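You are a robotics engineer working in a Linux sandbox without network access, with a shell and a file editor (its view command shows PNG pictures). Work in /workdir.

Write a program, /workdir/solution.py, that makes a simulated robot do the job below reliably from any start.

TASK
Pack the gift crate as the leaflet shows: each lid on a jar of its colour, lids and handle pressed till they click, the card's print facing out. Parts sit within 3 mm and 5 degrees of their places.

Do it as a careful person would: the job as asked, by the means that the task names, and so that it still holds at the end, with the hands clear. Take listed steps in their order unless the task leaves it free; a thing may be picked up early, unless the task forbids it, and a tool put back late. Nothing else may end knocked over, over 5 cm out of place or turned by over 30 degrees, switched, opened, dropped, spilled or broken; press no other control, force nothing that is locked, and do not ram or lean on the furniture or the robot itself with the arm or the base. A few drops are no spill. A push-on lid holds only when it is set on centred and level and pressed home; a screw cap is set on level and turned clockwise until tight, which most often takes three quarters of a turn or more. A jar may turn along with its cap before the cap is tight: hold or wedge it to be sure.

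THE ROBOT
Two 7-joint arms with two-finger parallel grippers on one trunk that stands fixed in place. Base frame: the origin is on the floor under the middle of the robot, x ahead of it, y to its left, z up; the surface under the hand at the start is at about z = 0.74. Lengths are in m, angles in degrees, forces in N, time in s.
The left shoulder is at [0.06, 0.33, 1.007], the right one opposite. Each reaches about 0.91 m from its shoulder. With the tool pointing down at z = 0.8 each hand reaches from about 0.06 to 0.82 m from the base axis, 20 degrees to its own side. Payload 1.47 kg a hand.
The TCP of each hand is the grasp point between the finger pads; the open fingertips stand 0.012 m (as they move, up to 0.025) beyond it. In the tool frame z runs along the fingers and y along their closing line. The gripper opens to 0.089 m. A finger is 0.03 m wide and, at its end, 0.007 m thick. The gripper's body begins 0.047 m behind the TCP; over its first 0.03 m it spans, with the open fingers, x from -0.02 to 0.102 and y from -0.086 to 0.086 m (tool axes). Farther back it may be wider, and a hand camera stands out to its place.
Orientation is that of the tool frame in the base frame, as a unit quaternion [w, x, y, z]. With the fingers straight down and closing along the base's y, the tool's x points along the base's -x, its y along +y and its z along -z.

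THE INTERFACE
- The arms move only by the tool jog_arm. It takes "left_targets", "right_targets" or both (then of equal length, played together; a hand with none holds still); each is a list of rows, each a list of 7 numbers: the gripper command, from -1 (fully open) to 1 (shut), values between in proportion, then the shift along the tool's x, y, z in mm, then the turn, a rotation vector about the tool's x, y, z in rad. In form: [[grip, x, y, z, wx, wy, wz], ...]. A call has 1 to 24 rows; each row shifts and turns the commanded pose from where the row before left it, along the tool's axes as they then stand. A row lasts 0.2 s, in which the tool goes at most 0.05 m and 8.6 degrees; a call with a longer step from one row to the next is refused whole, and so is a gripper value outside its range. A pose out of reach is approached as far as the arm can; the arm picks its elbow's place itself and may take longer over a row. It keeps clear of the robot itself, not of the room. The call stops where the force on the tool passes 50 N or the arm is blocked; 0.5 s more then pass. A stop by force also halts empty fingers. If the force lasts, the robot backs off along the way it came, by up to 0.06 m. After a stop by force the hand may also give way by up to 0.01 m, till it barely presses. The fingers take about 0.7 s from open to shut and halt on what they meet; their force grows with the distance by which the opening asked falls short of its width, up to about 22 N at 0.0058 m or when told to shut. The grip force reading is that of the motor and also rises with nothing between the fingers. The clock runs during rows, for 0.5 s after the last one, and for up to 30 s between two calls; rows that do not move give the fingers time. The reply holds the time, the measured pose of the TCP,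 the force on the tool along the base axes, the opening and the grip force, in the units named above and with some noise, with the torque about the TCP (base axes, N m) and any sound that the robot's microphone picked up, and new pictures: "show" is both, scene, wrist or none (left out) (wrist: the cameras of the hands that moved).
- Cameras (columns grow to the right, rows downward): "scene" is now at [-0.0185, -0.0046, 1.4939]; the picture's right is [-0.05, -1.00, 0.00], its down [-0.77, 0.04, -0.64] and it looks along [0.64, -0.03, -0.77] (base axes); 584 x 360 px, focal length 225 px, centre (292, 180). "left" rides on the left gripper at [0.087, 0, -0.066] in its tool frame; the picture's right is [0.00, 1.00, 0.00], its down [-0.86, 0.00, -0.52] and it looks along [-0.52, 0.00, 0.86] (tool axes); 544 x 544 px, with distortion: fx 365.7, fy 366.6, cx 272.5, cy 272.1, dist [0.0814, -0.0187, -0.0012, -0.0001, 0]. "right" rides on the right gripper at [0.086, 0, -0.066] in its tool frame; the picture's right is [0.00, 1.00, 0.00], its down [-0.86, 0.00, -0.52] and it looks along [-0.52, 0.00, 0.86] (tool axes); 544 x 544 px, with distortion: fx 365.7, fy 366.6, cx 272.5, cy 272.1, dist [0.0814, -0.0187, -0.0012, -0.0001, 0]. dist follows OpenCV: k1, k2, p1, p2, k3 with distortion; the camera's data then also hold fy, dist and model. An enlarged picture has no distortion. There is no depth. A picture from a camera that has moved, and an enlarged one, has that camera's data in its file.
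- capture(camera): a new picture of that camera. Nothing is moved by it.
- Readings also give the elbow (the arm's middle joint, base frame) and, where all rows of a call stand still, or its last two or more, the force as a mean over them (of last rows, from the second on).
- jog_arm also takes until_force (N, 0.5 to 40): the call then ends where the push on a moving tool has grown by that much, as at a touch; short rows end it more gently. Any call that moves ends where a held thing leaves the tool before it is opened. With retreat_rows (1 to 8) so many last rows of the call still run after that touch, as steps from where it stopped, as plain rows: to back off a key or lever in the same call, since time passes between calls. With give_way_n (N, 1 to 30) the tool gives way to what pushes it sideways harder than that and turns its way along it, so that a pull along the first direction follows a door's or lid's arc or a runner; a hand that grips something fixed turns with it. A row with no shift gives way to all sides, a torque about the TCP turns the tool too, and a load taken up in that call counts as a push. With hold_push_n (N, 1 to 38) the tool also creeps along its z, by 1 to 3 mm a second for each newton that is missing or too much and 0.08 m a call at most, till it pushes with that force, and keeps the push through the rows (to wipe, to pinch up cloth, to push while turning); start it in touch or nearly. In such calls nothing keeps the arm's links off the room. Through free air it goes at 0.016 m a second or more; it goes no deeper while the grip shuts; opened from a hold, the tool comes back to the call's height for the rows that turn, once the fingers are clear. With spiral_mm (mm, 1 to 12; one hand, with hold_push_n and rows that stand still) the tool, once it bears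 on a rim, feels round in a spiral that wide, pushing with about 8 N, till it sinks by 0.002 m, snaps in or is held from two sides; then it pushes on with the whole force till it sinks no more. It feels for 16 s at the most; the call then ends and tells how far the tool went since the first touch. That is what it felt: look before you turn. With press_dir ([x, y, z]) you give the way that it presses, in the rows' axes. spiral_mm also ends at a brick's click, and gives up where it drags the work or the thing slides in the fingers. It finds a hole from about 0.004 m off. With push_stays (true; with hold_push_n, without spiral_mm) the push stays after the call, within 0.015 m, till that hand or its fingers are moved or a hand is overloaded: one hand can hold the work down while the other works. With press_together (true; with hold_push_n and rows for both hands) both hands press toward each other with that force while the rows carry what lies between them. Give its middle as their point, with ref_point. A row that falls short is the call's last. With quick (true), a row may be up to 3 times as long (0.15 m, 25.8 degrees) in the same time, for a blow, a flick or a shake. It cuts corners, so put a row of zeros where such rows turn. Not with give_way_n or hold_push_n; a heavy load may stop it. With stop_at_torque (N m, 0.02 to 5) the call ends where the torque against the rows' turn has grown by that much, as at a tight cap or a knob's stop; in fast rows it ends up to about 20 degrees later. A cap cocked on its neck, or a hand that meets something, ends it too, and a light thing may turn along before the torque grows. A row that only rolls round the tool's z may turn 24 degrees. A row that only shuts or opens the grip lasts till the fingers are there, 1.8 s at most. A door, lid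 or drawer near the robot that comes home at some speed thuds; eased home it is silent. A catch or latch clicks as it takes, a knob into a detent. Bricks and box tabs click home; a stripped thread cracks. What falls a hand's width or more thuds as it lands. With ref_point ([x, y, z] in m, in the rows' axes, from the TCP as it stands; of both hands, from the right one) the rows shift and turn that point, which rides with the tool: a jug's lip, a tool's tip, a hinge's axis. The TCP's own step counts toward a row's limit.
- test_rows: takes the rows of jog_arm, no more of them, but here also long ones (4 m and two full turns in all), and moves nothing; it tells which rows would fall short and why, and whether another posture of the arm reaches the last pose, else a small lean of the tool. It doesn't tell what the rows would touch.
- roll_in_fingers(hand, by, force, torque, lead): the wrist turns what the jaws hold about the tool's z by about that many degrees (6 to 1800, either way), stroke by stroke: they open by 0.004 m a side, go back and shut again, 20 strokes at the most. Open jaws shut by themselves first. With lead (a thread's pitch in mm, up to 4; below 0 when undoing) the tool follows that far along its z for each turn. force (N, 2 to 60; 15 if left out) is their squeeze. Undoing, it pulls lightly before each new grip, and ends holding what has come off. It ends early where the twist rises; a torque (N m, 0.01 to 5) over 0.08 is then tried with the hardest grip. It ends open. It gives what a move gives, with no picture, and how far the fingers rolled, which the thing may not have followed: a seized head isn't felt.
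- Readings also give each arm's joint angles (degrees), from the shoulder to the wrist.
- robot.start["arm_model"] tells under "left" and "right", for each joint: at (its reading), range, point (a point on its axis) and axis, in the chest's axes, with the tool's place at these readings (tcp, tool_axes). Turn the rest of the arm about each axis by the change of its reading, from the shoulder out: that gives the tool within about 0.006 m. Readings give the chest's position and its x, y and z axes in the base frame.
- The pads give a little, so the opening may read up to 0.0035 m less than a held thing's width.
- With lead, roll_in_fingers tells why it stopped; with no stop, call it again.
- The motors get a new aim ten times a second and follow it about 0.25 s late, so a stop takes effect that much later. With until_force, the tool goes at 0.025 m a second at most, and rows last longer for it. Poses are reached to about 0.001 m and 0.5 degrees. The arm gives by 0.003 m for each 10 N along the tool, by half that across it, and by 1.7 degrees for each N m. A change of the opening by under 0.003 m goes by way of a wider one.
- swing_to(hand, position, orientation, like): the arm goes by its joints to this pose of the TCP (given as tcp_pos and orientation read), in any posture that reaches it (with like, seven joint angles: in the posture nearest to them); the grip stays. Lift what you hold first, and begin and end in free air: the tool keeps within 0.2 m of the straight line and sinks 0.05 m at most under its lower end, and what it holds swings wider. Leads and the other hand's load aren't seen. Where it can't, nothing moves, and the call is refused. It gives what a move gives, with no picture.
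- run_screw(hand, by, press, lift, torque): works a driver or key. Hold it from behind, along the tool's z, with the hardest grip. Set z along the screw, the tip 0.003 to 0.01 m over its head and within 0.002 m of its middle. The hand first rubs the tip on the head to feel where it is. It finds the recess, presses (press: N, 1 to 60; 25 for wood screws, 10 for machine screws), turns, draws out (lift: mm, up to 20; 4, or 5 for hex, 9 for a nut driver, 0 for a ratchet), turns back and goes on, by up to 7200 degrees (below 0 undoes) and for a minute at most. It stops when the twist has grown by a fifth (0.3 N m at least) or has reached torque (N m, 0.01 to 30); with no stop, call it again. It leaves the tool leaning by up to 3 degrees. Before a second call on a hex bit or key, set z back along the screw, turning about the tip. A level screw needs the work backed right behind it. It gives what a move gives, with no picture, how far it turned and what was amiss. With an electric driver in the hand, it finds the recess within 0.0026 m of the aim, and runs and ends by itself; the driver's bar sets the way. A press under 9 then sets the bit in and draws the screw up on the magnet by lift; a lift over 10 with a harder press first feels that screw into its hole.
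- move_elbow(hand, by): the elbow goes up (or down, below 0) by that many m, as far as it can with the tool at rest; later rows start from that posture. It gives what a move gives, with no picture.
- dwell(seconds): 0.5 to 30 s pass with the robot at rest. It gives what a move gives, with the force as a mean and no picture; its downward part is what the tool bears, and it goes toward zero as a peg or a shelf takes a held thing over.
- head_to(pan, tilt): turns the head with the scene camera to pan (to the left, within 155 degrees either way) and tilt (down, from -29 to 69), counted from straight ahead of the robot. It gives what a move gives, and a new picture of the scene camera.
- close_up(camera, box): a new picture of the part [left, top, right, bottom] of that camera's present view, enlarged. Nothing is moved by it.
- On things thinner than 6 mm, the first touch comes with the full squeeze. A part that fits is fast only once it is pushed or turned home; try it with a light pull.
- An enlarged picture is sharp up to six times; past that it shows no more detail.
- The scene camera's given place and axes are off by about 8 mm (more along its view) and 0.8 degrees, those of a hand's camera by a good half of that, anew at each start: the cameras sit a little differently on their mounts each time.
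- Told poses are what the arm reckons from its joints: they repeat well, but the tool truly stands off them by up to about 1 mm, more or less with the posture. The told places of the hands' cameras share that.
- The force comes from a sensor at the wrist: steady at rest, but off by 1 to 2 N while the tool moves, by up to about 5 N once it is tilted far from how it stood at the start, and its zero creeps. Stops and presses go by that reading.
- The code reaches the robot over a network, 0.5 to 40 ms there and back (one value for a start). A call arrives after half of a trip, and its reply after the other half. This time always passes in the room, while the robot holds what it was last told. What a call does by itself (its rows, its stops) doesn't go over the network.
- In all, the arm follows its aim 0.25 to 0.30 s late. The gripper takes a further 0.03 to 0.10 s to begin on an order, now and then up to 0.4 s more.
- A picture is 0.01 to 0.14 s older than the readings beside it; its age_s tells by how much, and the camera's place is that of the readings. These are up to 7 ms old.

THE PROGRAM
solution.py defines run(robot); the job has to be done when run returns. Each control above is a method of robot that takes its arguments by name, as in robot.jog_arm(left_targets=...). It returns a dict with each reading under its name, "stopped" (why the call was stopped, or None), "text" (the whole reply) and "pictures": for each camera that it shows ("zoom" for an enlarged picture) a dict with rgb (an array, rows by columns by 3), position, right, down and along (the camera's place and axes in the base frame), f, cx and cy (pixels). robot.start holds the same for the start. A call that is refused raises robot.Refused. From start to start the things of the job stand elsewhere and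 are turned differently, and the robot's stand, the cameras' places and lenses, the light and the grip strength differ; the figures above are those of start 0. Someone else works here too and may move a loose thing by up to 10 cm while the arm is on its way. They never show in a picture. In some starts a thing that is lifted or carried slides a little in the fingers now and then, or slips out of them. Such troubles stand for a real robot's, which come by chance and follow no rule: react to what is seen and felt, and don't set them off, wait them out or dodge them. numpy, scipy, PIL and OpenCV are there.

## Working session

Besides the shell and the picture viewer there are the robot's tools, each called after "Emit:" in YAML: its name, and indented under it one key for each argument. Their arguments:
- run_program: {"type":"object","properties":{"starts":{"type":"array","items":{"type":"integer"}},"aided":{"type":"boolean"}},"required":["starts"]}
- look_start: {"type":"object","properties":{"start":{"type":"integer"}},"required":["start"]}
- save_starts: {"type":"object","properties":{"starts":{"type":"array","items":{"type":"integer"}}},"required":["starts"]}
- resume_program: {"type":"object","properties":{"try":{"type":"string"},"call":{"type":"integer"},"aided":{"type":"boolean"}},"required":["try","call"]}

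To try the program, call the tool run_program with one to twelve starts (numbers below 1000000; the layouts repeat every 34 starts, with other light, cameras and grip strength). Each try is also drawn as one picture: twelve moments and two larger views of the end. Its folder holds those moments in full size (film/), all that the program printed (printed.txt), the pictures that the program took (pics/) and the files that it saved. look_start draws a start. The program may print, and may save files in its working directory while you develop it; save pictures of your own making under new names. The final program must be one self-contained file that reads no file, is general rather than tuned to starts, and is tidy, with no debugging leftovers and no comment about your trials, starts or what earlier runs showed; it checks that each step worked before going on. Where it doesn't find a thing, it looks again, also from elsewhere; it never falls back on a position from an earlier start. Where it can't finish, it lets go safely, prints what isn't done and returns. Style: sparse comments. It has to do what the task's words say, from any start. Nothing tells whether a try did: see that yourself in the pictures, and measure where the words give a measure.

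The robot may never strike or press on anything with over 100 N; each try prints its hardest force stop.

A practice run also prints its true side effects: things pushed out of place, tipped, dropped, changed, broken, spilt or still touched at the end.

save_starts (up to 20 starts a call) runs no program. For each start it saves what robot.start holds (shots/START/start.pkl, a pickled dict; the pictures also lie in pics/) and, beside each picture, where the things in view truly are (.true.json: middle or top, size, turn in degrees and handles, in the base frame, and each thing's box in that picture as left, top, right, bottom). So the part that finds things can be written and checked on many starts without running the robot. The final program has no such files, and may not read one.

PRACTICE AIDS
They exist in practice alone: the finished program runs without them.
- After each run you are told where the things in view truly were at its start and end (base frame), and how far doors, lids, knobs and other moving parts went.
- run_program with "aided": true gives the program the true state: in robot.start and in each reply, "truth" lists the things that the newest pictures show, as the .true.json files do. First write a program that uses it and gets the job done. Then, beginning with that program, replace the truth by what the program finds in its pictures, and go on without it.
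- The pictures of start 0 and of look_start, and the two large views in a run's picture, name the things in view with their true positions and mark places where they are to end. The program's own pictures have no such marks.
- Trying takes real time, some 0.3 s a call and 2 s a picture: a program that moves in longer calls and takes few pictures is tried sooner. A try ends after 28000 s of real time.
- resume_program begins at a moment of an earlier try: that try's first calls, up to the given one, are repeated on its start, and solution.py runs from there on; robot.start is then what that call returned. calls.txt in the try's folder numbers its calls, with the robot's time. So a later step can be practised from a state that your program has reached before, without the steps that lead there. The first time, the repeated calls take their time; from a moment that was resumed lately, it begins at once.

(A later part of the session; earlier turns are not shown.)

```bash
cd /workdir; cat dev/p7_plan.py
```

```text
# ---------------------------------------------------------------- ways to hold the parts

@dataclass(eq=False)
class Grip:
    """The tool's pose in a part's axes, the width between the pads, and how much the grip is disliked."""
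    pose: np.ndarray
    width: float
    cost: float = 0.0
    slack: float = 0.016
    leans: tuple = (0,)     # at which the fingers may come to a plate; shutting them straightens it
    shallow: bool = False   # the fingertips have to come right down to what the part lies on
    rough: bool = False     # it leaves in doubt how the part sits

    @property
    def approach(self):
        return self.width + self.slack

    @property
    def release(self):
        return self.width + (0.018 if self.rough else 0.009 if self.width > 0.01 else 0.007)

    def at(self, T):
        return replace(self, pose=T @ self.pose)


@dataclass
class Handling:
    grips: list
    rescue: list        # grips for a part that has fallen over
    spins: tuple        # turns about its upright that leave the part the same
    rise_out: float     # straight lift out of its spot
    rise_in: float      # straight descent into its place
    entry: float        # height over its place at which it first meets it
    caught: float       # height under which it has surely gone in
    touch: float = LIGHT_TOUCH
    press: tuple = ()
    clicks: bool = False


def grip_at(point, inset, width, tilt, yaw=0):
    """The tool's pose with the point (mm) between the pads, inset mm behind their tips."""
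    return tool_pose(np.divide(point, 1000), yaw, tilt) @ shift(z=inset / 1000 - fingertip(width))


def low_grip(x, height, width, tilt, yaw=0):
    """The tool's pose with the pads' lowest corner at that height."""
    slant = np.radians(abs(tilt))
    from_corner = min(15, 2.5 / max(np.sin(slant), 0.01))
    pose = grip_at((x, 0, height + from_corner * np.sin(slant)), 0, width, tilt, yaw)
    return pose @ shift(x=np.sign(tilt) * (15 - from_corner) / 1000)


def mirrored(*values):
    return sorted({*values, *(-value for value in values)}, key=abs)


def top_grips(height, width, offsets, yaws=(0,), leans=mirrored(0, 3.5, 7)):
    return [Grip(grip_at((k * offset, 0, height), 0, width, tilt, yaw), width, (tilt / 14) ** 2 + cost, leans=leans)
            for offset, cost in offsets for k in BOTH[:1 + (offset > 0)] for tilt in span(30, 10) for yaw in yaws]


def pinches(shape, offsets):
    """Grips on the faces of a plate that leans, stands on its head or has little room."""
    _, half_width, half_height = shape.solids[0].half
    kinds = (13, 0.016, (0, 8, 16, 25), 0), (13, 0.026, (35, 45), 0), (7, 0.008, (0, 8, 16), DETOUR)
    return [Grip(flip @ grip_at((x, 0, 2000 * half_height - depth), 0, 2 * half_width, tilt), 2 * half_width,
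                 DETOUR + cost + (tilt / 14) ** 2 + abs(x) / 30, slack, mirrored(*leans))
            for flip in shape.flips[:None if shape is CARD else 2] for depth, slack, leans, cost in kinds
            for x in mirrored(*offsets) for tilt in mirrored(0, 15, 30)]


def flat_grips(shape, offsets, rolls=(0, 8, 16, 24, 32)):
    """Grips from edge to edge on a plate or bar that lies on its side, level or sloping."""
    body, grips = shape.solids[0], []
    faces = BOTH[:1 + (shape is CARD)]
    for face, roll, yaw, x, tilt in itertools.product(faces, mirrored(*rolls), HALF_TURNS, mirrored(*offsets), mirrored(0, 10, 20)):
        lying = turn("x", 90 * face + roll)
        _, across, up = np.abs(lying[:3, :3]) @ body.half
        pose = body.pose @ lying @ shift(z=-up) @ low_grip(x, max(0.5, 1000 * body.half[1] - 5), 2 * across, tilt, yaw)
        grips.append(Grip(pose, 2 * across, DETOUR + (tilt / 8) ** 2 + abs(roll) / 3, 0.011, shallow=shape is not HANDLE, rough=roll != 0))
    return grips


def jar_grips(height, tilts):
    return [Grip(grip_at((0, 0, height), 11, 0.0515, k * tilt), 0.0515, min(tilt / 10, 6) ** 2) for tilt in tilts for k in BOTH]


def lid_grips(tilts, cost=0):
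    return [Grip(low_grip(0, 1.7, 0.0525, k * tilt), 0.0525, cost + (tilt / 8) ** 2) for tilt in tilts for k in BOTH]


DETOUR, LAYING = 9, 50
HALF_TURNS, ANY_SPIN = (0, 180), tuple(np.arange(0, 360, 7.5))
TILTS = range(0, 50, 7)
FEELERS = ((0, 0), (0, 0), (1.5, 0), (-1.5, 0), (0, 1.5), (0, -1.5), (3, 0), (-3, 0))
HANDLING = {
    LONG: Handling(top_grips(24, 0.004, ((12, 0), (55, 2))),
                   flat_grips(LONG, (0, 15, 42, 62, 80)) + pinches(LONG, (12, 55, 72, 86)), HALF_TURNS,
                   rise_out=0.02, rise_in=0.05, entry=0.041, caught=0.025, touch=4, press=(7,)),
    SHORT: Handling(top_grips(24, 0.004, ((26, 0), (38, 1))),
                    flat_grips(SHORT, (0, 20, 35, 48)) + pinches(SHORT, (22, 40, 55)), HALF_TURNS,
                    rise_out=0.02, rise_in=0.05, entry=0.041, caught=0.018, touch=4, press=(7,)),
    CARD: Handling(top_grips(48, 0.003, ((0, 0), (32, 0.5)), HALF_TURNS),
                   flat_grips(CARD, (0, 15, 28)) + pinches(CARD, (0, 30)), (0,),
                   rise_out=0.02, rise_in=0.06, entry=0.008, caught=0.005),
    HANDLE: Handling(top_grips(100, 0.018, ((0, 0), (55, 3)), leans=(0,)), flat_grips(HANDLE, (0, 50), (0, 20)), HALF_TURNS,
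                     rise_out=0.03, rise_in=0.06, entry=0.032, caught=0.022, touch=8, press=(12, 20, 28), clicks=True),
    JAR: Handling(jar_grips(61, TILTS), jar_grips(50, (45, 55, 65)) + jar_grips(22, (80, 90, 105, 120, 135)), ANY_SPIN,
                  rise_out=0.04, rise_in=0.095, entry=0.041, caught=0.012),
    LID: Handling(lid_grips(TILTS), [grip.at(UPSIDE_DOWN) for grip in lid_grips(TILTS[:5], DETOUR)], ANY_SPIN,
                  rise_out=0.012, rise_in=0.03, entry=0.009, caught=0.005, press=(8, 12), clicks=True)}


# ---------------------------------------------------------------- planning

NO_WAY = np.inf, None
CRUISE = TABLE + 0.12
MEETING = shift(0.44, 0, 1.02)
RIM_OPENING = 0.022


@dataclass
class Pick:
    arm: Arm
    grip: Grip
    pose: np.ndarray


def slant(T):
    """The fingers' angle from straight down."""
    return np.degrees(np.arccos(np.clip(-T[2, 2], -1, 1)))


def strain(arm, T, rise=0.0, spare=0.005):
    """How near a pose, and the way straight up from it, come to the arm's limits."""
    stretch, roll = arm.posture(T)
    if any(np.less(apart(T, barred), (0.02, 12)).all() for barred in arm.barred):
        return np.inf
    stretch = max(stretch, arm.posture(shift(z=rise) @ T)[0])
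    if not (STRETCH[0] < stretch < STRETCH[1] - spare and abs(roll) < ROLL_LIMIT - 2000 * spare):
        return np.inf
    return max(0, stretch - 0.615) / 0.015 + (roll / 130) ** 4 + abs(roll - arm.posture(arm.aim)[1]) / 300


def easiest(arm, poses, rise, points, solids, spare=0.005):
    """Of tool poses with their costs, the one that is best in reach and has the clearest way down to it."""
    best = NO_WAY
    for cost, T in sorted(((cost + strain(arm, T, rise, spare), T) for cost, T in poses), key=lambda option: option[0]):
        room = 0.012 * (apply(T, points[points[:, 2] < -0.045])[:, 2].min() > TABLE + 0.01)
        for lift in np.arange(0, 0.13, 0.02):
            if room < 0.0015 or cost + 0.012 / room - 1 >= best[0]:
                break
            room = clearance(apply(arm.drawn_in(shift(z=lift) @ T), points), solids, room)
        else:
            if room >= 0.0015:
                best = min(best, (cost + 0.012 / room - 1, T), key=lambda option: option[0])
    return best


def above(solids, part):
    """The solids that stand higher than a part's underside and near it."""
    near = np.array([*part.pose[:2, 3], part.foot]) + [[-0.35, -0.35, 0.001], [0.35, 0.35, 1]]
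    return [s for s in solids if (s.bounds[1] > near[0]).all() and (s.bounds[0] < near[1]).all()]


def taking(arm, part, grip, solids):
    way, pivot = HANDLING[part.shape], frame(apply(grip.pose, (0, 0, fingertip(grip.width) - 0.006)))
    poses = [(abs(lean) / 2, part.pose @ turn("z", spin) @ pivot @ turn("x", lean) @ inverse(pivot) @ grip.pose)
             for spin in way.spins for lean in grip.leans]
    points = hand_points(grip.approach if part.place is None else grip.release, grip.width)
    if part.astray:
        poses = [(cost + (slant(T) / 10) ** 2 + (T[2, 1] / 0.15) ** 2, T) for cost, T in poses
                 if slant(T) < 55 and (points @ T[2, :3]).min() + T[2, 3] > part.foot - 0.0005]
    return easiest(arm, poses, way.rise_out, points, solids)


def putting(arm, shape, pose, grip, solids, spare=0.005):
    way = HANDLING[shape]
    poses = [(0, pose @ turn("z", spin) @ grip.pose) for spin in way.spins if slant(pose @ grip.pose) < 70]
    points = hand_points(grip.release, grip.width)
    return easiest(arm, poses, way.rise_in, points, above(solids, Part(shape, pose)), spare)


def endings_of(arm, shape, goal, solids):
    """The cost of setting a part on its place with each of its grips."""
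    return {grip: grip.cost + putting(arm, shape, goal, grip, solids)[0] for grip in HANDLING[shape].grips if grip.cost < DETOUR}


def meeting(giver, taker, given, taken):
    """Cost and pose of a part between the hands, such that each wrist is on its own side."""
    wrists = [apply(grip.pose, (0, 0, -0.247)) for grip in (given, taken)]
    y = unit(wrists[0] - wrists[1]) * giver.sign
    x = unit(np.cross(y, given.pose[:3, 1] if abs(y @ given.pose[:3, 1]) < 0.5 else given.pose[:3, 0]))
    axes = frame((given.pose[:3, 3] + taken.pose[:3, 3]) / 2, np.c_[x, y, np.cross(x, y)])
    options = [NO_WAY]
    for pose in (MEETING @ turn("y", angle) @ inverse(axes) for angle in range(0, 360, 15)):
        hands = [(giver, pose @ given.pose), (taker, pose @ taken.pose)]
        if all(slant(T) < 100 for _, T in hands):
            options.append((sum(strain(arm, T) + (slant(T) / 90) ** 2 + abs(T[0, 2] - 0.2) for arm, T in hands), pose))
    return min(options, key=lambda option: option[0])


def handover(giver, taker, shape, grip, endings):
    """Cost, the part's pose and the taker's grip for passing a part from hand to hand."""
    way, best = HANDLING[shape], NO_WAY
    hand = hand_solids(grip.pose, grip.approach) + hand_solids(grip.pose, grip.width)
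    for other, cost in sorted(((g, min(cost, g.cost + 3 * DETOUR)) for g, cost in endings.items()), key=lambda e: e[1]):
        for taken in (other.at(turn("z", spin)) for spin in way.spins if spin % 90 == 0 and cost < best[0]):
            points = apply(taken.pose, hand_points(taken.approach, taken.width))
            room = min(clearance(points, hand), clearance(points[np.linalg.norm(points, axis=1) > 0.17], hand, 0.09) / 3)
            if room > 0.006 and cost + 0.03 / room < best[0]:
                effort, pose = meeting(giver, taker, grip, taken)
                best = min(best, (cost + 0.03 / room + effort, (pose, taken)), key=lambda option: option[0])
    return best


def can_stop_over(shape, grip):
    return bool(shape.side) and slant(grip.pose) < 70


def plan_pick(arms, part, goal, solids):
    """The way to take a part that gets it to the goal most easily, with its cost."""
    way, best, near = HANDLING[part.shape], NO_WAY, above(solids, part)
    endings = {arm: endings_of(arm, part.shape, goal, solids) for arm in arms}
    last = min(cost for arm in arms for cost in endings[arm].values())
    grips = way.grips + sorted(way.rescue * part.astray, key=lambda grip: (grip.rough, grip.cost))
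    for direct, grip, (arm, other) in itertools.product((True, False), grips, (arms, arms[::-1])):
        rest = endings[arm].get(grip, np.inf) if direct else grip.cost + DETOUR + last + LAYING * grip.rough
        if rest < best[0]:
            cost, T = taking(arm, part, grip, near)
            if not (direct or grip.rough or can_stop_over(part.shape, grip)) and cost + rest < best[0]:
                passing = handover(arm, other, part.shape, grip, endings[other])[0] - last
                rest += min(passing, LAYING) if part.astray else passing
            if cost + rest < best[0]:
                best = cost + rest, Pick(arm, grip, T)
    return best


def farness(arms, part):
    return min(np.linalg.norm((part.middle - arm.shoulder)[:2]) for arm in arms)


def sweeping(arms, poses, motion, points, still, riding):
    """Cost, arm and pose from which a hand can make a level motion, clear of things that stand still and that ride along."""
    back = inverse(motion)
    swept = [s.at(T) for T in (back, twist(0.5 * np.r_[back[:3, 3], rotvec(back)])) for s in still]
    best = NO_WAY
    for arm in arms:
        cost, T = easiest(arm, [(cost + strain(arm, motion @ T), T) for cost, T in poses], 0.01, points, still + swept + riding)
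        best = min(best, (cost, (arm, T)), key=lambda option: option[0])
    return best


def plan_slide(arms, tray, pose, bench):
    riders = [tray] + [p for p in bench.parts if bench.ground(frame(p.middle))[2, 3] > TABLE]
    poses = [((tilt / 14) ** 2 + abs(x) / 100, tray.pose @ turn("z", side) @ shift(y=half) @ low_grip(x, 6, 0.004, tilt, yaw))
             for side, half in ((0, 0.1235), (90, 0.1385), (180, 0.1235))
             for x in mirrored(0, 50, 95) for tilt in mirrored(0, 10, 20) for yaw in HALF_TURNS]
    return sweeping(arms, poses, pose @ inverse(tray.pose), hand_points(RIM_OPENING, 0.004), bench.solids(*riders),
                    [s for p in riders[1:] for s in p.solids] + tray.solids[len(TRAY.solids):])


def fingertips_at(points, way, tilts):
    """Poses of the shut fingers with their lowest corner on one of the points; they do not lean back from the way."""
    ahead = np.degrees(np.arctan2(way[1], way[0]))
    poses = [(i + tilt / 20, frame(point) @ low_grip(0, 0, 0, k * tilt, ahead + yaw))
             for i, point in enumerate(points) for yaw in range(0, 360, 90) for tilt in tilts for k in BOTH[:1 + (tilt > 0)]]
    return [(cost, T) for cost, T in poses if T[:3, 2] @ way < 1e-6]


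def plan_shove(arms, part, goal, solids):
    """The arm, its pose behind a part (or else on top of it), the way that frees the part best, and whether it is on top."""
    skin, middle, near = apply(part.pose, part.shape.skin), part.solids[0].pose[:3, 3], above(solids, part)
    room, options = min(0, clearance(skin, near)), []
    for angle, length in itertools.product(range(0, 360, 90), (0.03, 0.06)):
        ahead = turn("z", heading(part.pose) + angle)[:3, 0]
        rear = skin[np.abs(np.cross(ahead, skin - middle)[:, 2]) < 0.012]
        rear = rear[rear @ ahead < (rear @ ahead).min() + 0.005]
        edge = np.r_[(middle + ahead * ((rear - middle) @ ahead).min())[:2], rear[:, 2].min() + 0.001]
        behind = [edge - ahead * distance for distance in (0.012, 0.02, 0.028)]
        top = np.r_[middle[:2], skin[np.linalg.norm((skin - middle)[:, :2], axis=1) < 0.008][:, 2].max(initial=0)]
        for on_top, points in enumerate((behind, [top])):
            way = ahead * (length + 0.005 * (not on_top))
            effort, push = sweeping(arms, fingertips_at(points, way, (0, 15, 30, 45)), frame(way), hand_points(0),
                                    near, [] if on_top else part.solids)
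            if push:
                after = replace(part, pose=frame(ahead * length) @ part.pose)
                blocked = any(clearance(skin + f * length * ahead, near) < room - 0.001 for f in (0.3, 0.6, 1))
                rest = np.inf if blocked else plan_pick(arms, after, goal, solids)[0]
                cost = min(rest, 300) + 100 * (blocked + on_top) + effort + 500 * max(0.6, farness(arms, after))
                options.append((cost, (*push, way, bool(on_top))))
                break
    return min(options, key=lambda option: option[0], default=NO_WAY)[1]


def free_spots(arm, toward, solids):
    """Poses on the table with room for the load; roomy ones on the way come first."""
    half = arm.load.shape.solids[0].half[0]
    xs = np.arange(TABLE_EDGE + 0.04 + half, 0.66, 0.02)
    spots = np.stack(np.meshgrid(xs, np.arange(-0.44, 0.38, 0.02), [TABLE]), -1).reshape(-1, 3)
    ends = span(half - 0.02, 0.02)[:, None, None] * [1, 0, 0] + [0, 0, 0.01]
    room = np.min([s.distance(spots + ends).min(0) for s in solids], axis=0)
    merit = np.minimum(room, 0.09) - 0.1 * np.linalg.norm(spots - (toward[:3, 3] + arm.shoulder) / 2, axis=1)
    return [frame(spots[i]) for i in np.argsort(-merit) if room[i] > 0.045][:120:4]


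def plan_stopover(arms, arm, goal, solids):
    """A free spot from where the load goes most easily to the goal."""
    shape, best = arm.load.shape, NO_WAY
    for T in free_spots(arm, goal, solids):
        cost = putting(arm, shape, T, arm.grip, solids)[0]
        if cost < min(best[0], 2 * DETOUR):
            best = min(best, (cost + plan_pick(arms, Part(shape, T), goal, solids)[0], T), key=lambda option: option[0])
        if best[0] < DETOUR:
            break
    if best[1] is None:
        raise Trouble(f"there is no room to put the {arm.load} down")
    return best[1]


def plan_laying(arm, solids):
    """The tool's pose with its load resting on a free spot, whichever way up it is in the fingers."""
    ways_up = [turn(axis, angle) @ arm.grip.pose for axis in "xy" for angle in (90, -90, 180)]
    hand = arm.grip.pose if slant(arm.grip.pose) < 50 else min(ways_up, key=slant)
    skin = apply(hand @ inverse(arm.grip.pose), arm.load.shape.skin)
    hand = frame(-np.r_[skin.mean(0)[:2], apply(hand, arm.points)[:, 2].min()]) @ hand
    poses = [(i / 3 + abs(np.sin(np.radians(yaw))) * 3, spot @ turn("z", yaw) @ hand)
             for i, spot in enumerate(free_spots(arm, MEETING, solids)) for yaw in range(0, 360, 45)]
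    T = easiest(arm, poses, 0.05, arm.points, solids)[1]
    return shift(z=TABLE - apply(arm.aim, arm.points)[:, 2].min()) @ arm.aim if T is None else T


def threading(arm, T):
    """Poses that slide the card down the crate's wall into its holder, one corner first; T is the last of all."""
    along_toward_up_tilt = ((-3, -2.5, 41, 5), (-3, -2.5, 19, 5), (-3, 1.5, 18, 5), (-3, 1.5, 10, 5),
                            (1.8, 1.2, 10, 5), (1.8, 1, 9.5, 2.5), (1.8, 0.8, 9, 0), (0, 0, 7, 0))
    home, grip = T @ inverse(arm.grip.pose), arm.grip.pose
    ways = [[home @ frame(np.array([k * (40 + u), v, z]) / 1000) @ turn("y", k * tilt) @ shift(-0.04 * k) @ grip
             for u, v, z, tilt in along_toward_up_tilt] for k in BOTH]
    return min(ways, key=lambda poses: arm.posture(poses[0])[0])


def hover(arm, T, solids):
    """The lowest pose over T from which the hand can travel."""
    points = arm.points
    for lift in max(0, CRUISE - apply(T, points)[:, 2].min()) + np.arange(0, 0.25, 0.015):
        pose = arm.drawn_in(shift(z=lift) @ T)
        if clearance(apply(pose, points), solids) > 0.02:
            return pose
    raise Trouble("there is no room for the hand")


def route(arm, goal, solids):
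    """Poses up, across and down to the goal; the wrist turns the way round that its last joint allows."""
    def across(a, b, extra, step):
        return [arm.drawn_in(T) for T in between(a, b, extra, step)]

    def jump(extra):
        return np.abs(np.diff([arm.posture(T)[1] for T in [arm.aim] + across(arm.aim, goal, extra, 0.045)])).max()

    extra, points = min((0, 360, -360), key=lambda extra: (jump(extra) > 90, abs(extra))), arm.points
    for floor in min(arm.aim[2, 3], goal[2, 3]) + np.arange(0, 0.3, 0.02):
        a, b = (arm.drawn_in(shift(z=max(0, floor - T[2, 3])) @ T) for T in (arm.aim, goal))
        if all(clearance(apply(T, points), solids, 0.02) > 0.018 for T in across(a, b, extra, 0.015)[1:]):
            return between(arm.aim, a) + across(a, b, extra, 0.045) + between(b, goal)
    raise Trouble("there is no free way for the hand")


def gaze(arm, target, yaw, tilt, distance):
    """The tool's pose with its camera aimed at the target."""
    mount = arm.camera.mount
    return tool_pose(target, yaw, tilt) @ frame(rotation=mount[:3, :3]) @ shift(z=-distance) @ inverse(mount)


def viewpoint(arm, target, roll, distance, solids):
    """A tool pose from which the hand's camera looks at the target; with roll 0 it is on the far side."""
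    x, y, _ = target - arm.shoulder
    yaw = np.degrees(np.arctan2(y, x)) + arm.sign * (180 - roll)
    poses = [hover(arm, gaze(arm, target, yaw, tilt, distance), solids) for tilt in (0, 10, -10, 20, -20, 30, -30, 40, 50, 60)]

    def squint(T):
        x, y, z = apply(inverse(T @ arm.camera.mount), target)
        return max(np.hypot(x, y) / z, 0.1) + (abs(arm.posture(T)[1]) > ROLL_LIMIT - 10)

    return min(poses, key=squint)
```

```bash
cd /workdir; cat dev/p8_bench.py; sed -n 1,260p dev/p9_task.py
```

```text
# ---------------------------------------------------------------- what is known of the table

KIT = {(LONG, ""): 1, (SHORT, ""): 2, (HANDLE, ""): 1, (CARD, ""): 1, **dict.fromkeys(itertools.product((JAR, LID), COLOURS), 2)}


def level(T, z=TABLE):
    return shift(T[0, 3], T[1, 3], z) @ turn("z", heading(T))


class Bench:
    """The things on the table. A part in the crate has a place there and moves with it."""

    def __init__(self, arms):
        self.arms, self.crate = arms, None
        self.furniture, self.trays, self.parts = [], [], []

    def solids(self, *without):
        return [s for thing in self.things + self.trays + self.furniture[1:] if thing not in without for s in thing.solids]

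    @property
    def things(self):
        """What can hide a part or be mistaken for it."""
        return [self.crate, *self.furniture[:1], *self.parts]

    def screens(self, *without):
        return [s for thing in self.things if thing not in without for s in thing.solids]

    def ground(self, T):
        on_tray = any((np.abs(apply(inverse(t.pose), T[:3, 3])[:2]) < t.shape.solids[0].half[:2]).all() for t in self.trays)
        return level(T, TABLE + TRAY_FLOOR * on_tray)

    def loose(self, *shapes):
        return [p for p in self.parts if p.place is None and p.shape in shapes]

    @property
    def standing(self):
        return [p for p in self.loose(JAR, LID) if not p.astray]

    def move_crate(self, pose):
        self.crate.pose = pose
        for part in self.parts:
            if part.place is not None:
                part.pose = pose @ part.place

    @property
    def packed(self):
        return [p for p in self.parts if p.place is not None]

    def crate_shape(self):
        """The crate with what is in it; the lids help to find it where they hide its rim."""
        lines = CRATE.lines + [moved(p.place, LID.lines[0][::2]) for p in self.packed if p.shape is LID]
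        return Shape("packed crate", CRATE.solids + [s for p in self.packed for s in p.shape.at(p.place)], lines)

    def find_crate(self, view):
        """Finds the crate anywhere in a picture from the head, up to half a turn."""
        guesses = patches(view, view.masks["wood"], 0.03, (0.105, 0.073), range(0, 180, 6), 2)
        found = [locate(CRATE, T, [view], (), 0.02, 8, freedom((10, 10, 8), (0.5, 0.5, 10))) for T in guesses]
        T, share = max(found, key=lambda f: f[1], default=(None, 0))
        if share < 0.6:
            raise Trouble("the crate was not found")
        self.crate = Part(CRATE, level(T))

    def follow_crate(self, view):
        """Follows the crate in a picture from the head if it has been moved further than a hand's camera searches."""
        shape, pose = self.crate_shape(), self.crate.pose
        near = locate(shape, pose, [view], self.screens(self.crate, *self.packed), 0.008, 2)
        T, share = locate(shape, pose, [view], (), 0.12, 40) if near[1] < 0.7 else near
        if share > near[1] and np.greater(apart(T, pose), (0.012, 3)).any():
            self.move_crate(T)

    def find_furniture(self, view):
        T = fit(LEAFLET, search(LEAFLET, shift(0.82, -0.05, TABLE), [view], (), 0.12, 0.25, 0, span(4, 2))[0], [view])[0]
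        self.furniture = [Part(LEAFLET, T), Part(WALL, frame(T[:3, 3]))]
        guesses = patches(view, view.masks["blue"], 0.008, (0.14, 0.125), range(-45, 46, 5), 3)
        found = sorted((locate(TRAY, T, [view], (), 0.008, 5) for T in guesses), key=lambda f: -f[1])[:2]
        if len(found) < 2 or found[1][1] < 0.3:
            raise Trouble("the trays were not found")
        self.trays = [Part(shape, T) for shape, (T, _) in zip(TRAYS, sorted(found, key=lambda f: -f[0][1, 3]))]

    def fill_clips(self):
        """Lists the parts that belong in the trays' clips."""
        self.parts = [Part(shape, tray.pose @ T, tray=tray) for tray, clips in zip(self.trays, CLIPS) for shape, T in clips]

    def move_tray(self, tray, pose):
        for part in self.parts:
            if part.tray is tray:
                part.pose = pose @ inverse(tray.pose) @ part.pose
        tray.pose = pose

    def follow_tray(self, tray, view, spin):
        """Measures a tray with the parts in its clips, and forgets those that are not there."""
        clipped = [p for p in self.parts if p.tray is tray]
        solids = [s.at(inverse(tray.pose)) for p in clipped for s in p.solids]
        lines = [moved(inverse(tray.pose) @ p.pose, np.vstack(p.shape.lines)) for p in clipped]
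        shape = Shape("full tray", TRAY.solids + solids, TRAY.lines + lines)
        self.move_tray(tray, locate(shape, tray.pose, [view], self.screens(*clipped), 0.03, spin)[0])
        self.parts = [p for p in self.parts if p not in clipped or brownness(p.shape, p.pose, view) > 0.2]

    def keep(self, sightings):
        """Makes the likeliest sightings the list of standing jars and lids."""
        self.parts = [p for p in self.parts if p not in self.standing]
        for part in sorted(sightings, key=lambda p: -p.quality):
            if self.lacks(part.shape, part.colour) and all(gap(part, p) > 0.045 for p in self.loose(JAR, LID)):
                same = [p for p in sightings if str(p) == str(part) and gap(part, p) < 0.025]
                self.parts.append(replace(min(same, key=lambda p: p.blur / p.quality), quality=part.quality))

    def update(self, view):
        """Follows loose jars and lids that have been moved into the view."""
        for seen in spot(view, self.screens(*self.standing), self.ground):
            known = min(self.standing, key=lambda p: gap(p, seen), default=None)
            if known and gap(known, seen) < 0.012:
                known.pose = seen.pose if seen.blur < known.blur and str(seen) == str(known) else known.pose
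            elif seen.quality > 0.6:
                twins = [p for p in self.standing if str(p) == str(seen) and gap(p, seen) < 0.12]
                gone = [p for p in twins if paint_score(p.shape, p.colour, p.pose, view, self.screens(p), 0.006)[1] < 0.4]
                if gone:
                    min(gone, key=lambda p: gap(p, seen)).pose = seen.pose
                    note("moved", seen, seen.pose[:2, 3] * 1000)

    def clues(self, shape, colour, views, lost):
        """Where a missing part may lie: where one like it was lost, or where its colour shows without a reason."""
        poses = [p.pose for p in lost[::-1] if p.shape is shape and p.colour == colour][:1]
        for view in views:
            stray = stray_colour(view, coats(shape, colour)[0][1], self.things) > 0
            for T in patches(view, stray, 0.015, (0.02, 0.02), count=1, least=0.3):
                if all(apart(T, U)[0] > 0.15 for U in poses):
                    poses.append(T)
        return poses[:4]

    def add_found(self, part):
        """Lists a part that was hunted for; one that lies nearly flat on the ground is taken to do so."""
        skin, axis = apply(part.pose, part.shape.skin), part.pose[:3, 2 if part.shape.side else 1]
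        floor = np.array([self.ground(frame(point))[2, 3] for point in skin])
        flatten = frame(part.middle) @ twist([0, 0, 0, *np.cross(axis * np.sign(axis[2]), (0, 0, 1))]) @ frame(-part.middle)
        flatten = shift(z=(floor - apply(flatten, skin)[:, 2]).max()) @ flatten
        flat = np.abs(apply(flatten, skin) - skin).max() < 0.0035
        part.pose = (flatten if flat else shift(z=max(0, (floor - skin[:, 2]).max()))) @ part.pose
        part.astray = not (flat and part.shape.side and axis[2] > 0)
        self.parts.append(part)

    def lacks(self, shape, colour=""):
        known = self.parts + [arm.load for arm in self.arms if arm.load]
        return sum(p.shape is shape and p.colour == colour for p in known) < KIT[shape, colour]

    def missing(self):
        return [kind for kind in KIT if self.lacks(*kind)]


# ---------------------------------------------------------------- moving and looking

TABLE_AREA = (0.27, 0.97), (-0.66, 0.46)
TILES = list(itertools.product(((0.27, 0.64), (0.53, 0.97)), ((-0.70, -0.05), (-0.17, 0.50))))
NOOKS = [(0.62, -0.55), (0.80, -0.10), (0.84, -0.38), (0.84, 0.25), (0.62, 0.02), (0.42, -0.35), (0.42, 0.30), (0.42, -0.02)]


class Scout:
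    """Takes the hands about over the table and keeps track of what is on it."""

    def __init__(self, robot):
        readings = dict(robot.start)
        self.robot, self.arms = robot, [Arm(robot, side, readings) for side in ("left", "right")]
        for arm in self.arms:
            arm.camera = Camera(arm.side, inverse(arm.pose) @ told_pose(robot.start["pictures"][arm.side]))
        self.bench, self.head, self.overview = Bench(self.arms), Camera("scene"), None
        self.lost, self.homes = [], {}

    def other(self, arm):
        return self.arms[arm is self.arms[0]]

    def nearest_arm(self, point):
        return min(self.arms, key=lambda arm: np.linalg.norm(arm.shoulder[:2] - point[:2]) + bool(arm.load))

    def rise(self, arm):
        arm.follow(arm.column(hover(arm, arm.aim, self.bench.solids()), 0.02))

    def park(self, *arms):
        for arm in arms or self.arms:
            if apart(arm.pose, arm.rest)[0] > 0.02:
                if self.bench.crate:
                    self.rise(arm)
                    arm.follow(route(arm, arm.rest, self.bench.solids()))
                if not arm.load:
                    arm.swing(arm.rest)

    def travel(self, arm, T, alone=True):
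        """Takes the hand to a pose over T, or as near as it reaches."""
        if alone:
            self.park(self.other(arm))
        solids = self.bench.solids()
        stopped = arm.follow(route(arm, hover(arm, T, solids), solids))
        if stopped not in (None, FELL_SHORT):
            raise Trouble(f"the {arm.side} arm stopped on its way: {stopped}")

    def look(self, arm, wide=True):
        """A picture from the hand; it also tells how a jar or lid sits in the fingers."""
        if wide and not arm.load:
            arm.open_to(MAX_OPENING)
        arm.note(self.robot.dwell(seconds=0.5))
        picture = arm.note(self.robot.capture(camera=arm.side))["pictures"][arm.side]
        view = View(arm.camera, picture, [s.at(arm.pose) for s in finger_solids(arm.opening)], arm.pose)
        if arm.load:
            if arm.load.shape.side:
                self.measure_load(arm, arm.pose, view)
            view.body += arm.load.shape.at(arm.load_pose)
        return view

    def look_at(self, arm, target, roll=20, distance=0.40):
        self.travel(arm, viewpoint(arm, np.array(target), roll, distance, self.bench.solids()))
        return self.look(arm)

    def zoom(self, x, y):
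        """An enlarged picture of a stretch of the table."""
        uv = self.overview.project(np.array(list(itertools.product(x, y, (TABLE, TABLE + 0.09)))))
        box = np.clip([uv.min(0), uv.max(0)], 0, self.overview.size).astype(int).ravel().tolist()
        return View(self.head, self.robot.close_up(camera="scene", box=box)["pictures"]["zoom"])

    def get_bearings(self, pan):
        """Finds the crate and what stands round it, and calibrates the three cameras on it."""
        bench = self.bench
        self.park()
        self.overview = View(Camera("scene"), self.robot.head_to(pan=pan, tilt=52.0)["pictures"]["scene"])
        whole = self.zoom(*TABLE_AREA)
        bench.find_crate(whole)
        bench.find_furniture(whole)
        bench.fill_clips()
        seen = []
        for arm in self.arms[::-1]:
            views = [self.look_at(arm, bench.crate.pose[:3, 3] + [0, 0, 0.04], roll, distance)
                     for roll, distance in ((130, 0.30), (75, 0.22), (0, 0.26), (-85, 0.24))]
            bench.crate.pose = calibrate(arm.camera, views, bench.crate.pose)
            seen += views
        bench.crate.pose = max((bench.crate.pose @ turn("z", k) for k in (0, 180)), key=lambda T: holder_contrast(T, seen))
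        near = search(CRATE, bench.crate.pose, [whole], (), 0.03, 0.03, 0, span(3, 1))[0]
        adjust(self.head, [], [sighting(CRATE, near, whole)], bench.crate.pose, np.zeros(6))
        bench.find_furniture(whole)
        bench.fill_clips()

    def look_at_tray(self, tray, spin=2):
        view = self.look_at(self.nearest_arm(tray.pose[:3, 3]), apply(tray.pose, (0.07, 0, 0)))
        self.bench.follow_tray(tray, view, spin)
        return view

    def survey(self, views=()):
        """Looks for all loose parts: from the head, then with the hands until none is missing or in doubt."""
        bench, sightings = self.bench, []

        def take_in(view):
            sightings.extend(spot(view, bench.screens(*bench.standing), bench.ground))
            bench.keep(sightings)

        self.park()
        views = [*(self.zoom(*tile) for tile in TILES), *views]
        for view in views:
            take_in(view)
        for part in [p for p in bench.standing if p.quality < 0.5]:
            view = self.look_at(self.nearest_arm(part.pose[:3, 3]), part.pose[:3, 3], 0, 0.30)
            sightings[:] = [p for p in sightings if gap(p, part) > 0.025 or not view.shows(p.pose[None, :3, 3]).all()]
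            take_in(view)
        for nook in NOOKS:
            if bench.missing():
                views.append(self.look_at(self.nearest_arm(nook), (*nook, TABLE), 0, 0.34))
                take_in(views[-1])
        for shape, colour in bench.missing():
            for T in bench.clues(shape, colour, views, self.lost):
                if bench.lacks(shape, colour):
                    self.hunt(Part(shape, T, colour))

    def hunt(self, part):
        """Looks from three sides for a part that may lie in any way round its last pose."""
        for distance, enough in ((0.33, 0.72), (0.26, 0.68), (0.23, 0.6)):
            target = np.array([*part.middle[:2], TABLE + 0.03])
            views = [self.look_at(self.nearest_arm(target), target, roll, distance + 0.09 * (part.shape is HANDLE))
                     for roll in (-110, 0, 110)]
            for view in views:
                self.bench.update(view)
            T, share = Hunt(part, views, self.bench.things).result()
            note("hunt", part, share, apply(T, part.shape.middle) * 1000, np.degrees(np.arccos(T[2, 2].clip(-1, 1))))
            part = Part(part.shape, T, part.colour)
            if share < 0.3 or share > enough and np.linalg.norm((part.middle - target)[:2]) < 0.1:
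                break
        if share > enough:
            self.bench.add_found(part)

    def get_ready(self):
        for pan in (-6.0, -20.0, 8.0):
            try:
                self.get_bearings(pan)
                self.survey([self.look_at_tray(tray) for tray in self.bench.trays])
                self.homes = {tray: tray.pose for tray in self.bench.trays}
                return
            except (Trouble, self.robot.Refused) as trouble:
                print(f"Looking again: {trouble}.")
        raise Trouble("the things of the job were not found")

    def look_again(self, lost):
        """After a trouble: anything may have been moved."""
        for arm in self.arms:
            if not arm.load and arm.command > 0.99:
                arm.open_to(arm.grip.release if arm.grip else 0.01)
        self.park()
        self.bench.follow_crate(self.zoom(*TABLE_AREA))
        if lost:
            self.hunt(lost)
        if not any(arm.load for arm in self.arms):
            self.survey()

    def confirm(self, part, view):
        """Measures a loose part from close by, if the view shows enough of it."""
        shape, others = part.shape, self.bench.screens(part)
        if len(shape.outline(part.pose, view, others)[0]) < 30:
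            return
        if part.astray:
            lying = frame(-part.middle) @ part.pose
            T, share = track(Turned(shape, lying), frame(part.middle), [view], others, 0.005)
            T, found = T @ lying, share > 0.4
        elif shape.side:
            T, share = locate(shape, part.pose, [view], others, 0.008, free=freedom((10, 10, 1.5), 0.02))
            found = share > 0.65 or share > 0.5 and paint_score(shape, part.colour, T, view, others)[1] > 0.1
            T = frame((*T[:2, 3], max(T[2, 3], self.bench.ground(T)[2, 3])), part.pose[:3, :3])
        else:
            T = search(shape, part.pose, [view], others, 0, 0.004, 0, span(1, 0.5))[0]
            T, share, _ = fit(shape, T, [view], others, freedom((0.5, 10, 0.1), (0.02, 0.02, 10)))
            found = share > 0.5 and brownness(shape, T, view) > 0.2
        note("confirm", part, share, (T - part.pose)[:2, 3] * 1000)
        if not found or shape is LID and right_way_round(shape, T, [view], others) < 0:
            raise Lost(part, "is not where it was")
        part.pose = T

    def measure_crate(self, views):
        bench = self.bench
        shape, others = bench.crate_shape(), bench.screens(bench.crate, *bench.packed)
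        T, share = track(shape, bench.crate.pose, views, others)
        if share < 0.85:
            T, share = max((T, share), locate(shape, T, views, others, 0.016, 4), key=lambda f: f[1] + 0.08 * (f[0] is T))
        note("crate", share, (T - bench.crate.pose)[:2, 3] * 1000)
        if share < 0.55:
            raise Trouble("the crate is not where it was")
        bench.move_crate(T)

    def measure_load(self, arm, tool, view, least=(0, 0)):
        pose = find_in_fingers(arm.load.shape, arm.grip.pose, tool, view)
        if pose is not None and np.greater(apart(pose, arm.grip.pose), least).any():
            arm.grip = replace(arm.grip, pose=pose)

    def show_load(self, arm):
        """Holds a part up to the other hand's camera, which sees it from the side; a card shows its print."""
        other, shape = self.other(arm), arm.load.shape
        spot = shift(y=0.1 * arm.sign, z=-0.09) @ MEETING @ turn("z", 90 - 90 * arm.sign)
        poses = {k: spot @ turn("z", k) @ arm.grip.pose for k in HALF_TURNS}
        self.travel(arm, poses[min(poses, key=lambda k: strain(arm, poses[k]) + k * (shape is CARD))])
        self.travel(other, gaze(other, arm.load_pose[:3, 3] + [0, 0, 0.06], -90 * other.sign, -25, 0.32), alone=False)
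        view = self.look(other)
        tool = find_fingers(arm.pose, arm.opening, view)
        view.body += hand_solids(tool, arm.opening)
        self.measure_load(arm, tool, view, least=(0.0035, 1.2))
        merits = [right_way_round(shape, tool @ inverse(arm.grip.pose) @ flip, [view], ()) + flip[2, 2] for flip in shape.flips]
        if max(merits) > max(merits[0], 0) + 6:
            note("flipped", shape.name, np.array(merits))
            arm.grip = arm.grip.at(shape.flips[np.argmax(merits)])


# ---------------------------------------------------------------- the job

ON_JAR = shift(z=0.076)
CHECKS = {JAR: ([JAR], 0.002), LID: ([LID], 0.0016), CARD: ([LID, HANDLE, CARD], 0.0025)}
TRIES = 10


@dataclass(eq=False)
class Place:
    """Where the leaflet puts a part, in the crate's axes; the card holder is on the crate's -y side."""
    shape: Shape
    pose: np.ndarray
    colour: str = ""
    under: "Place" = None
    part: Part = None

    def __str__(self):
        return f"{self.colour} {self.shape.name}".strip()


def leaflet_steps():
    jars = [Place(JAR, shift(u, v, 0.007), colour) for colour, u in zip(COLOURS, (-0.064, 0, 0.064)) for v in (-0.032, 0.032)]
    return [[Place(LONG, shift(z=0.007))],
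            [Place(SHORT, shift(0.032 * k, 0, 0.007) @ ACROSS) for k in BOTH],
            jars,
            [Place(LID, jar.pose @ ON_JAR, jar.colour, jar) for jar in jars],
            [Place(HANDLE, shift(z=0.0158))],
            [Place(CARD, shift(0, -0.0711, 0.012))]]


def vacant(places):
    return [p for p in places if not p.part]


class Packer(Scout):
    def __init__(self, robot):
        super().__init__(robot)
        self.steps = leaflet_steps()
        self.places = sum(self.steps, [])

    def goal(self, place):
        return place.under.part.pose @ ON_JAR if place.under else self.bench.crate.pose @ place.pose

    def settle_in(self, place, pose):
        """Notes where a packed part is; a lid takes its jar along."""
```

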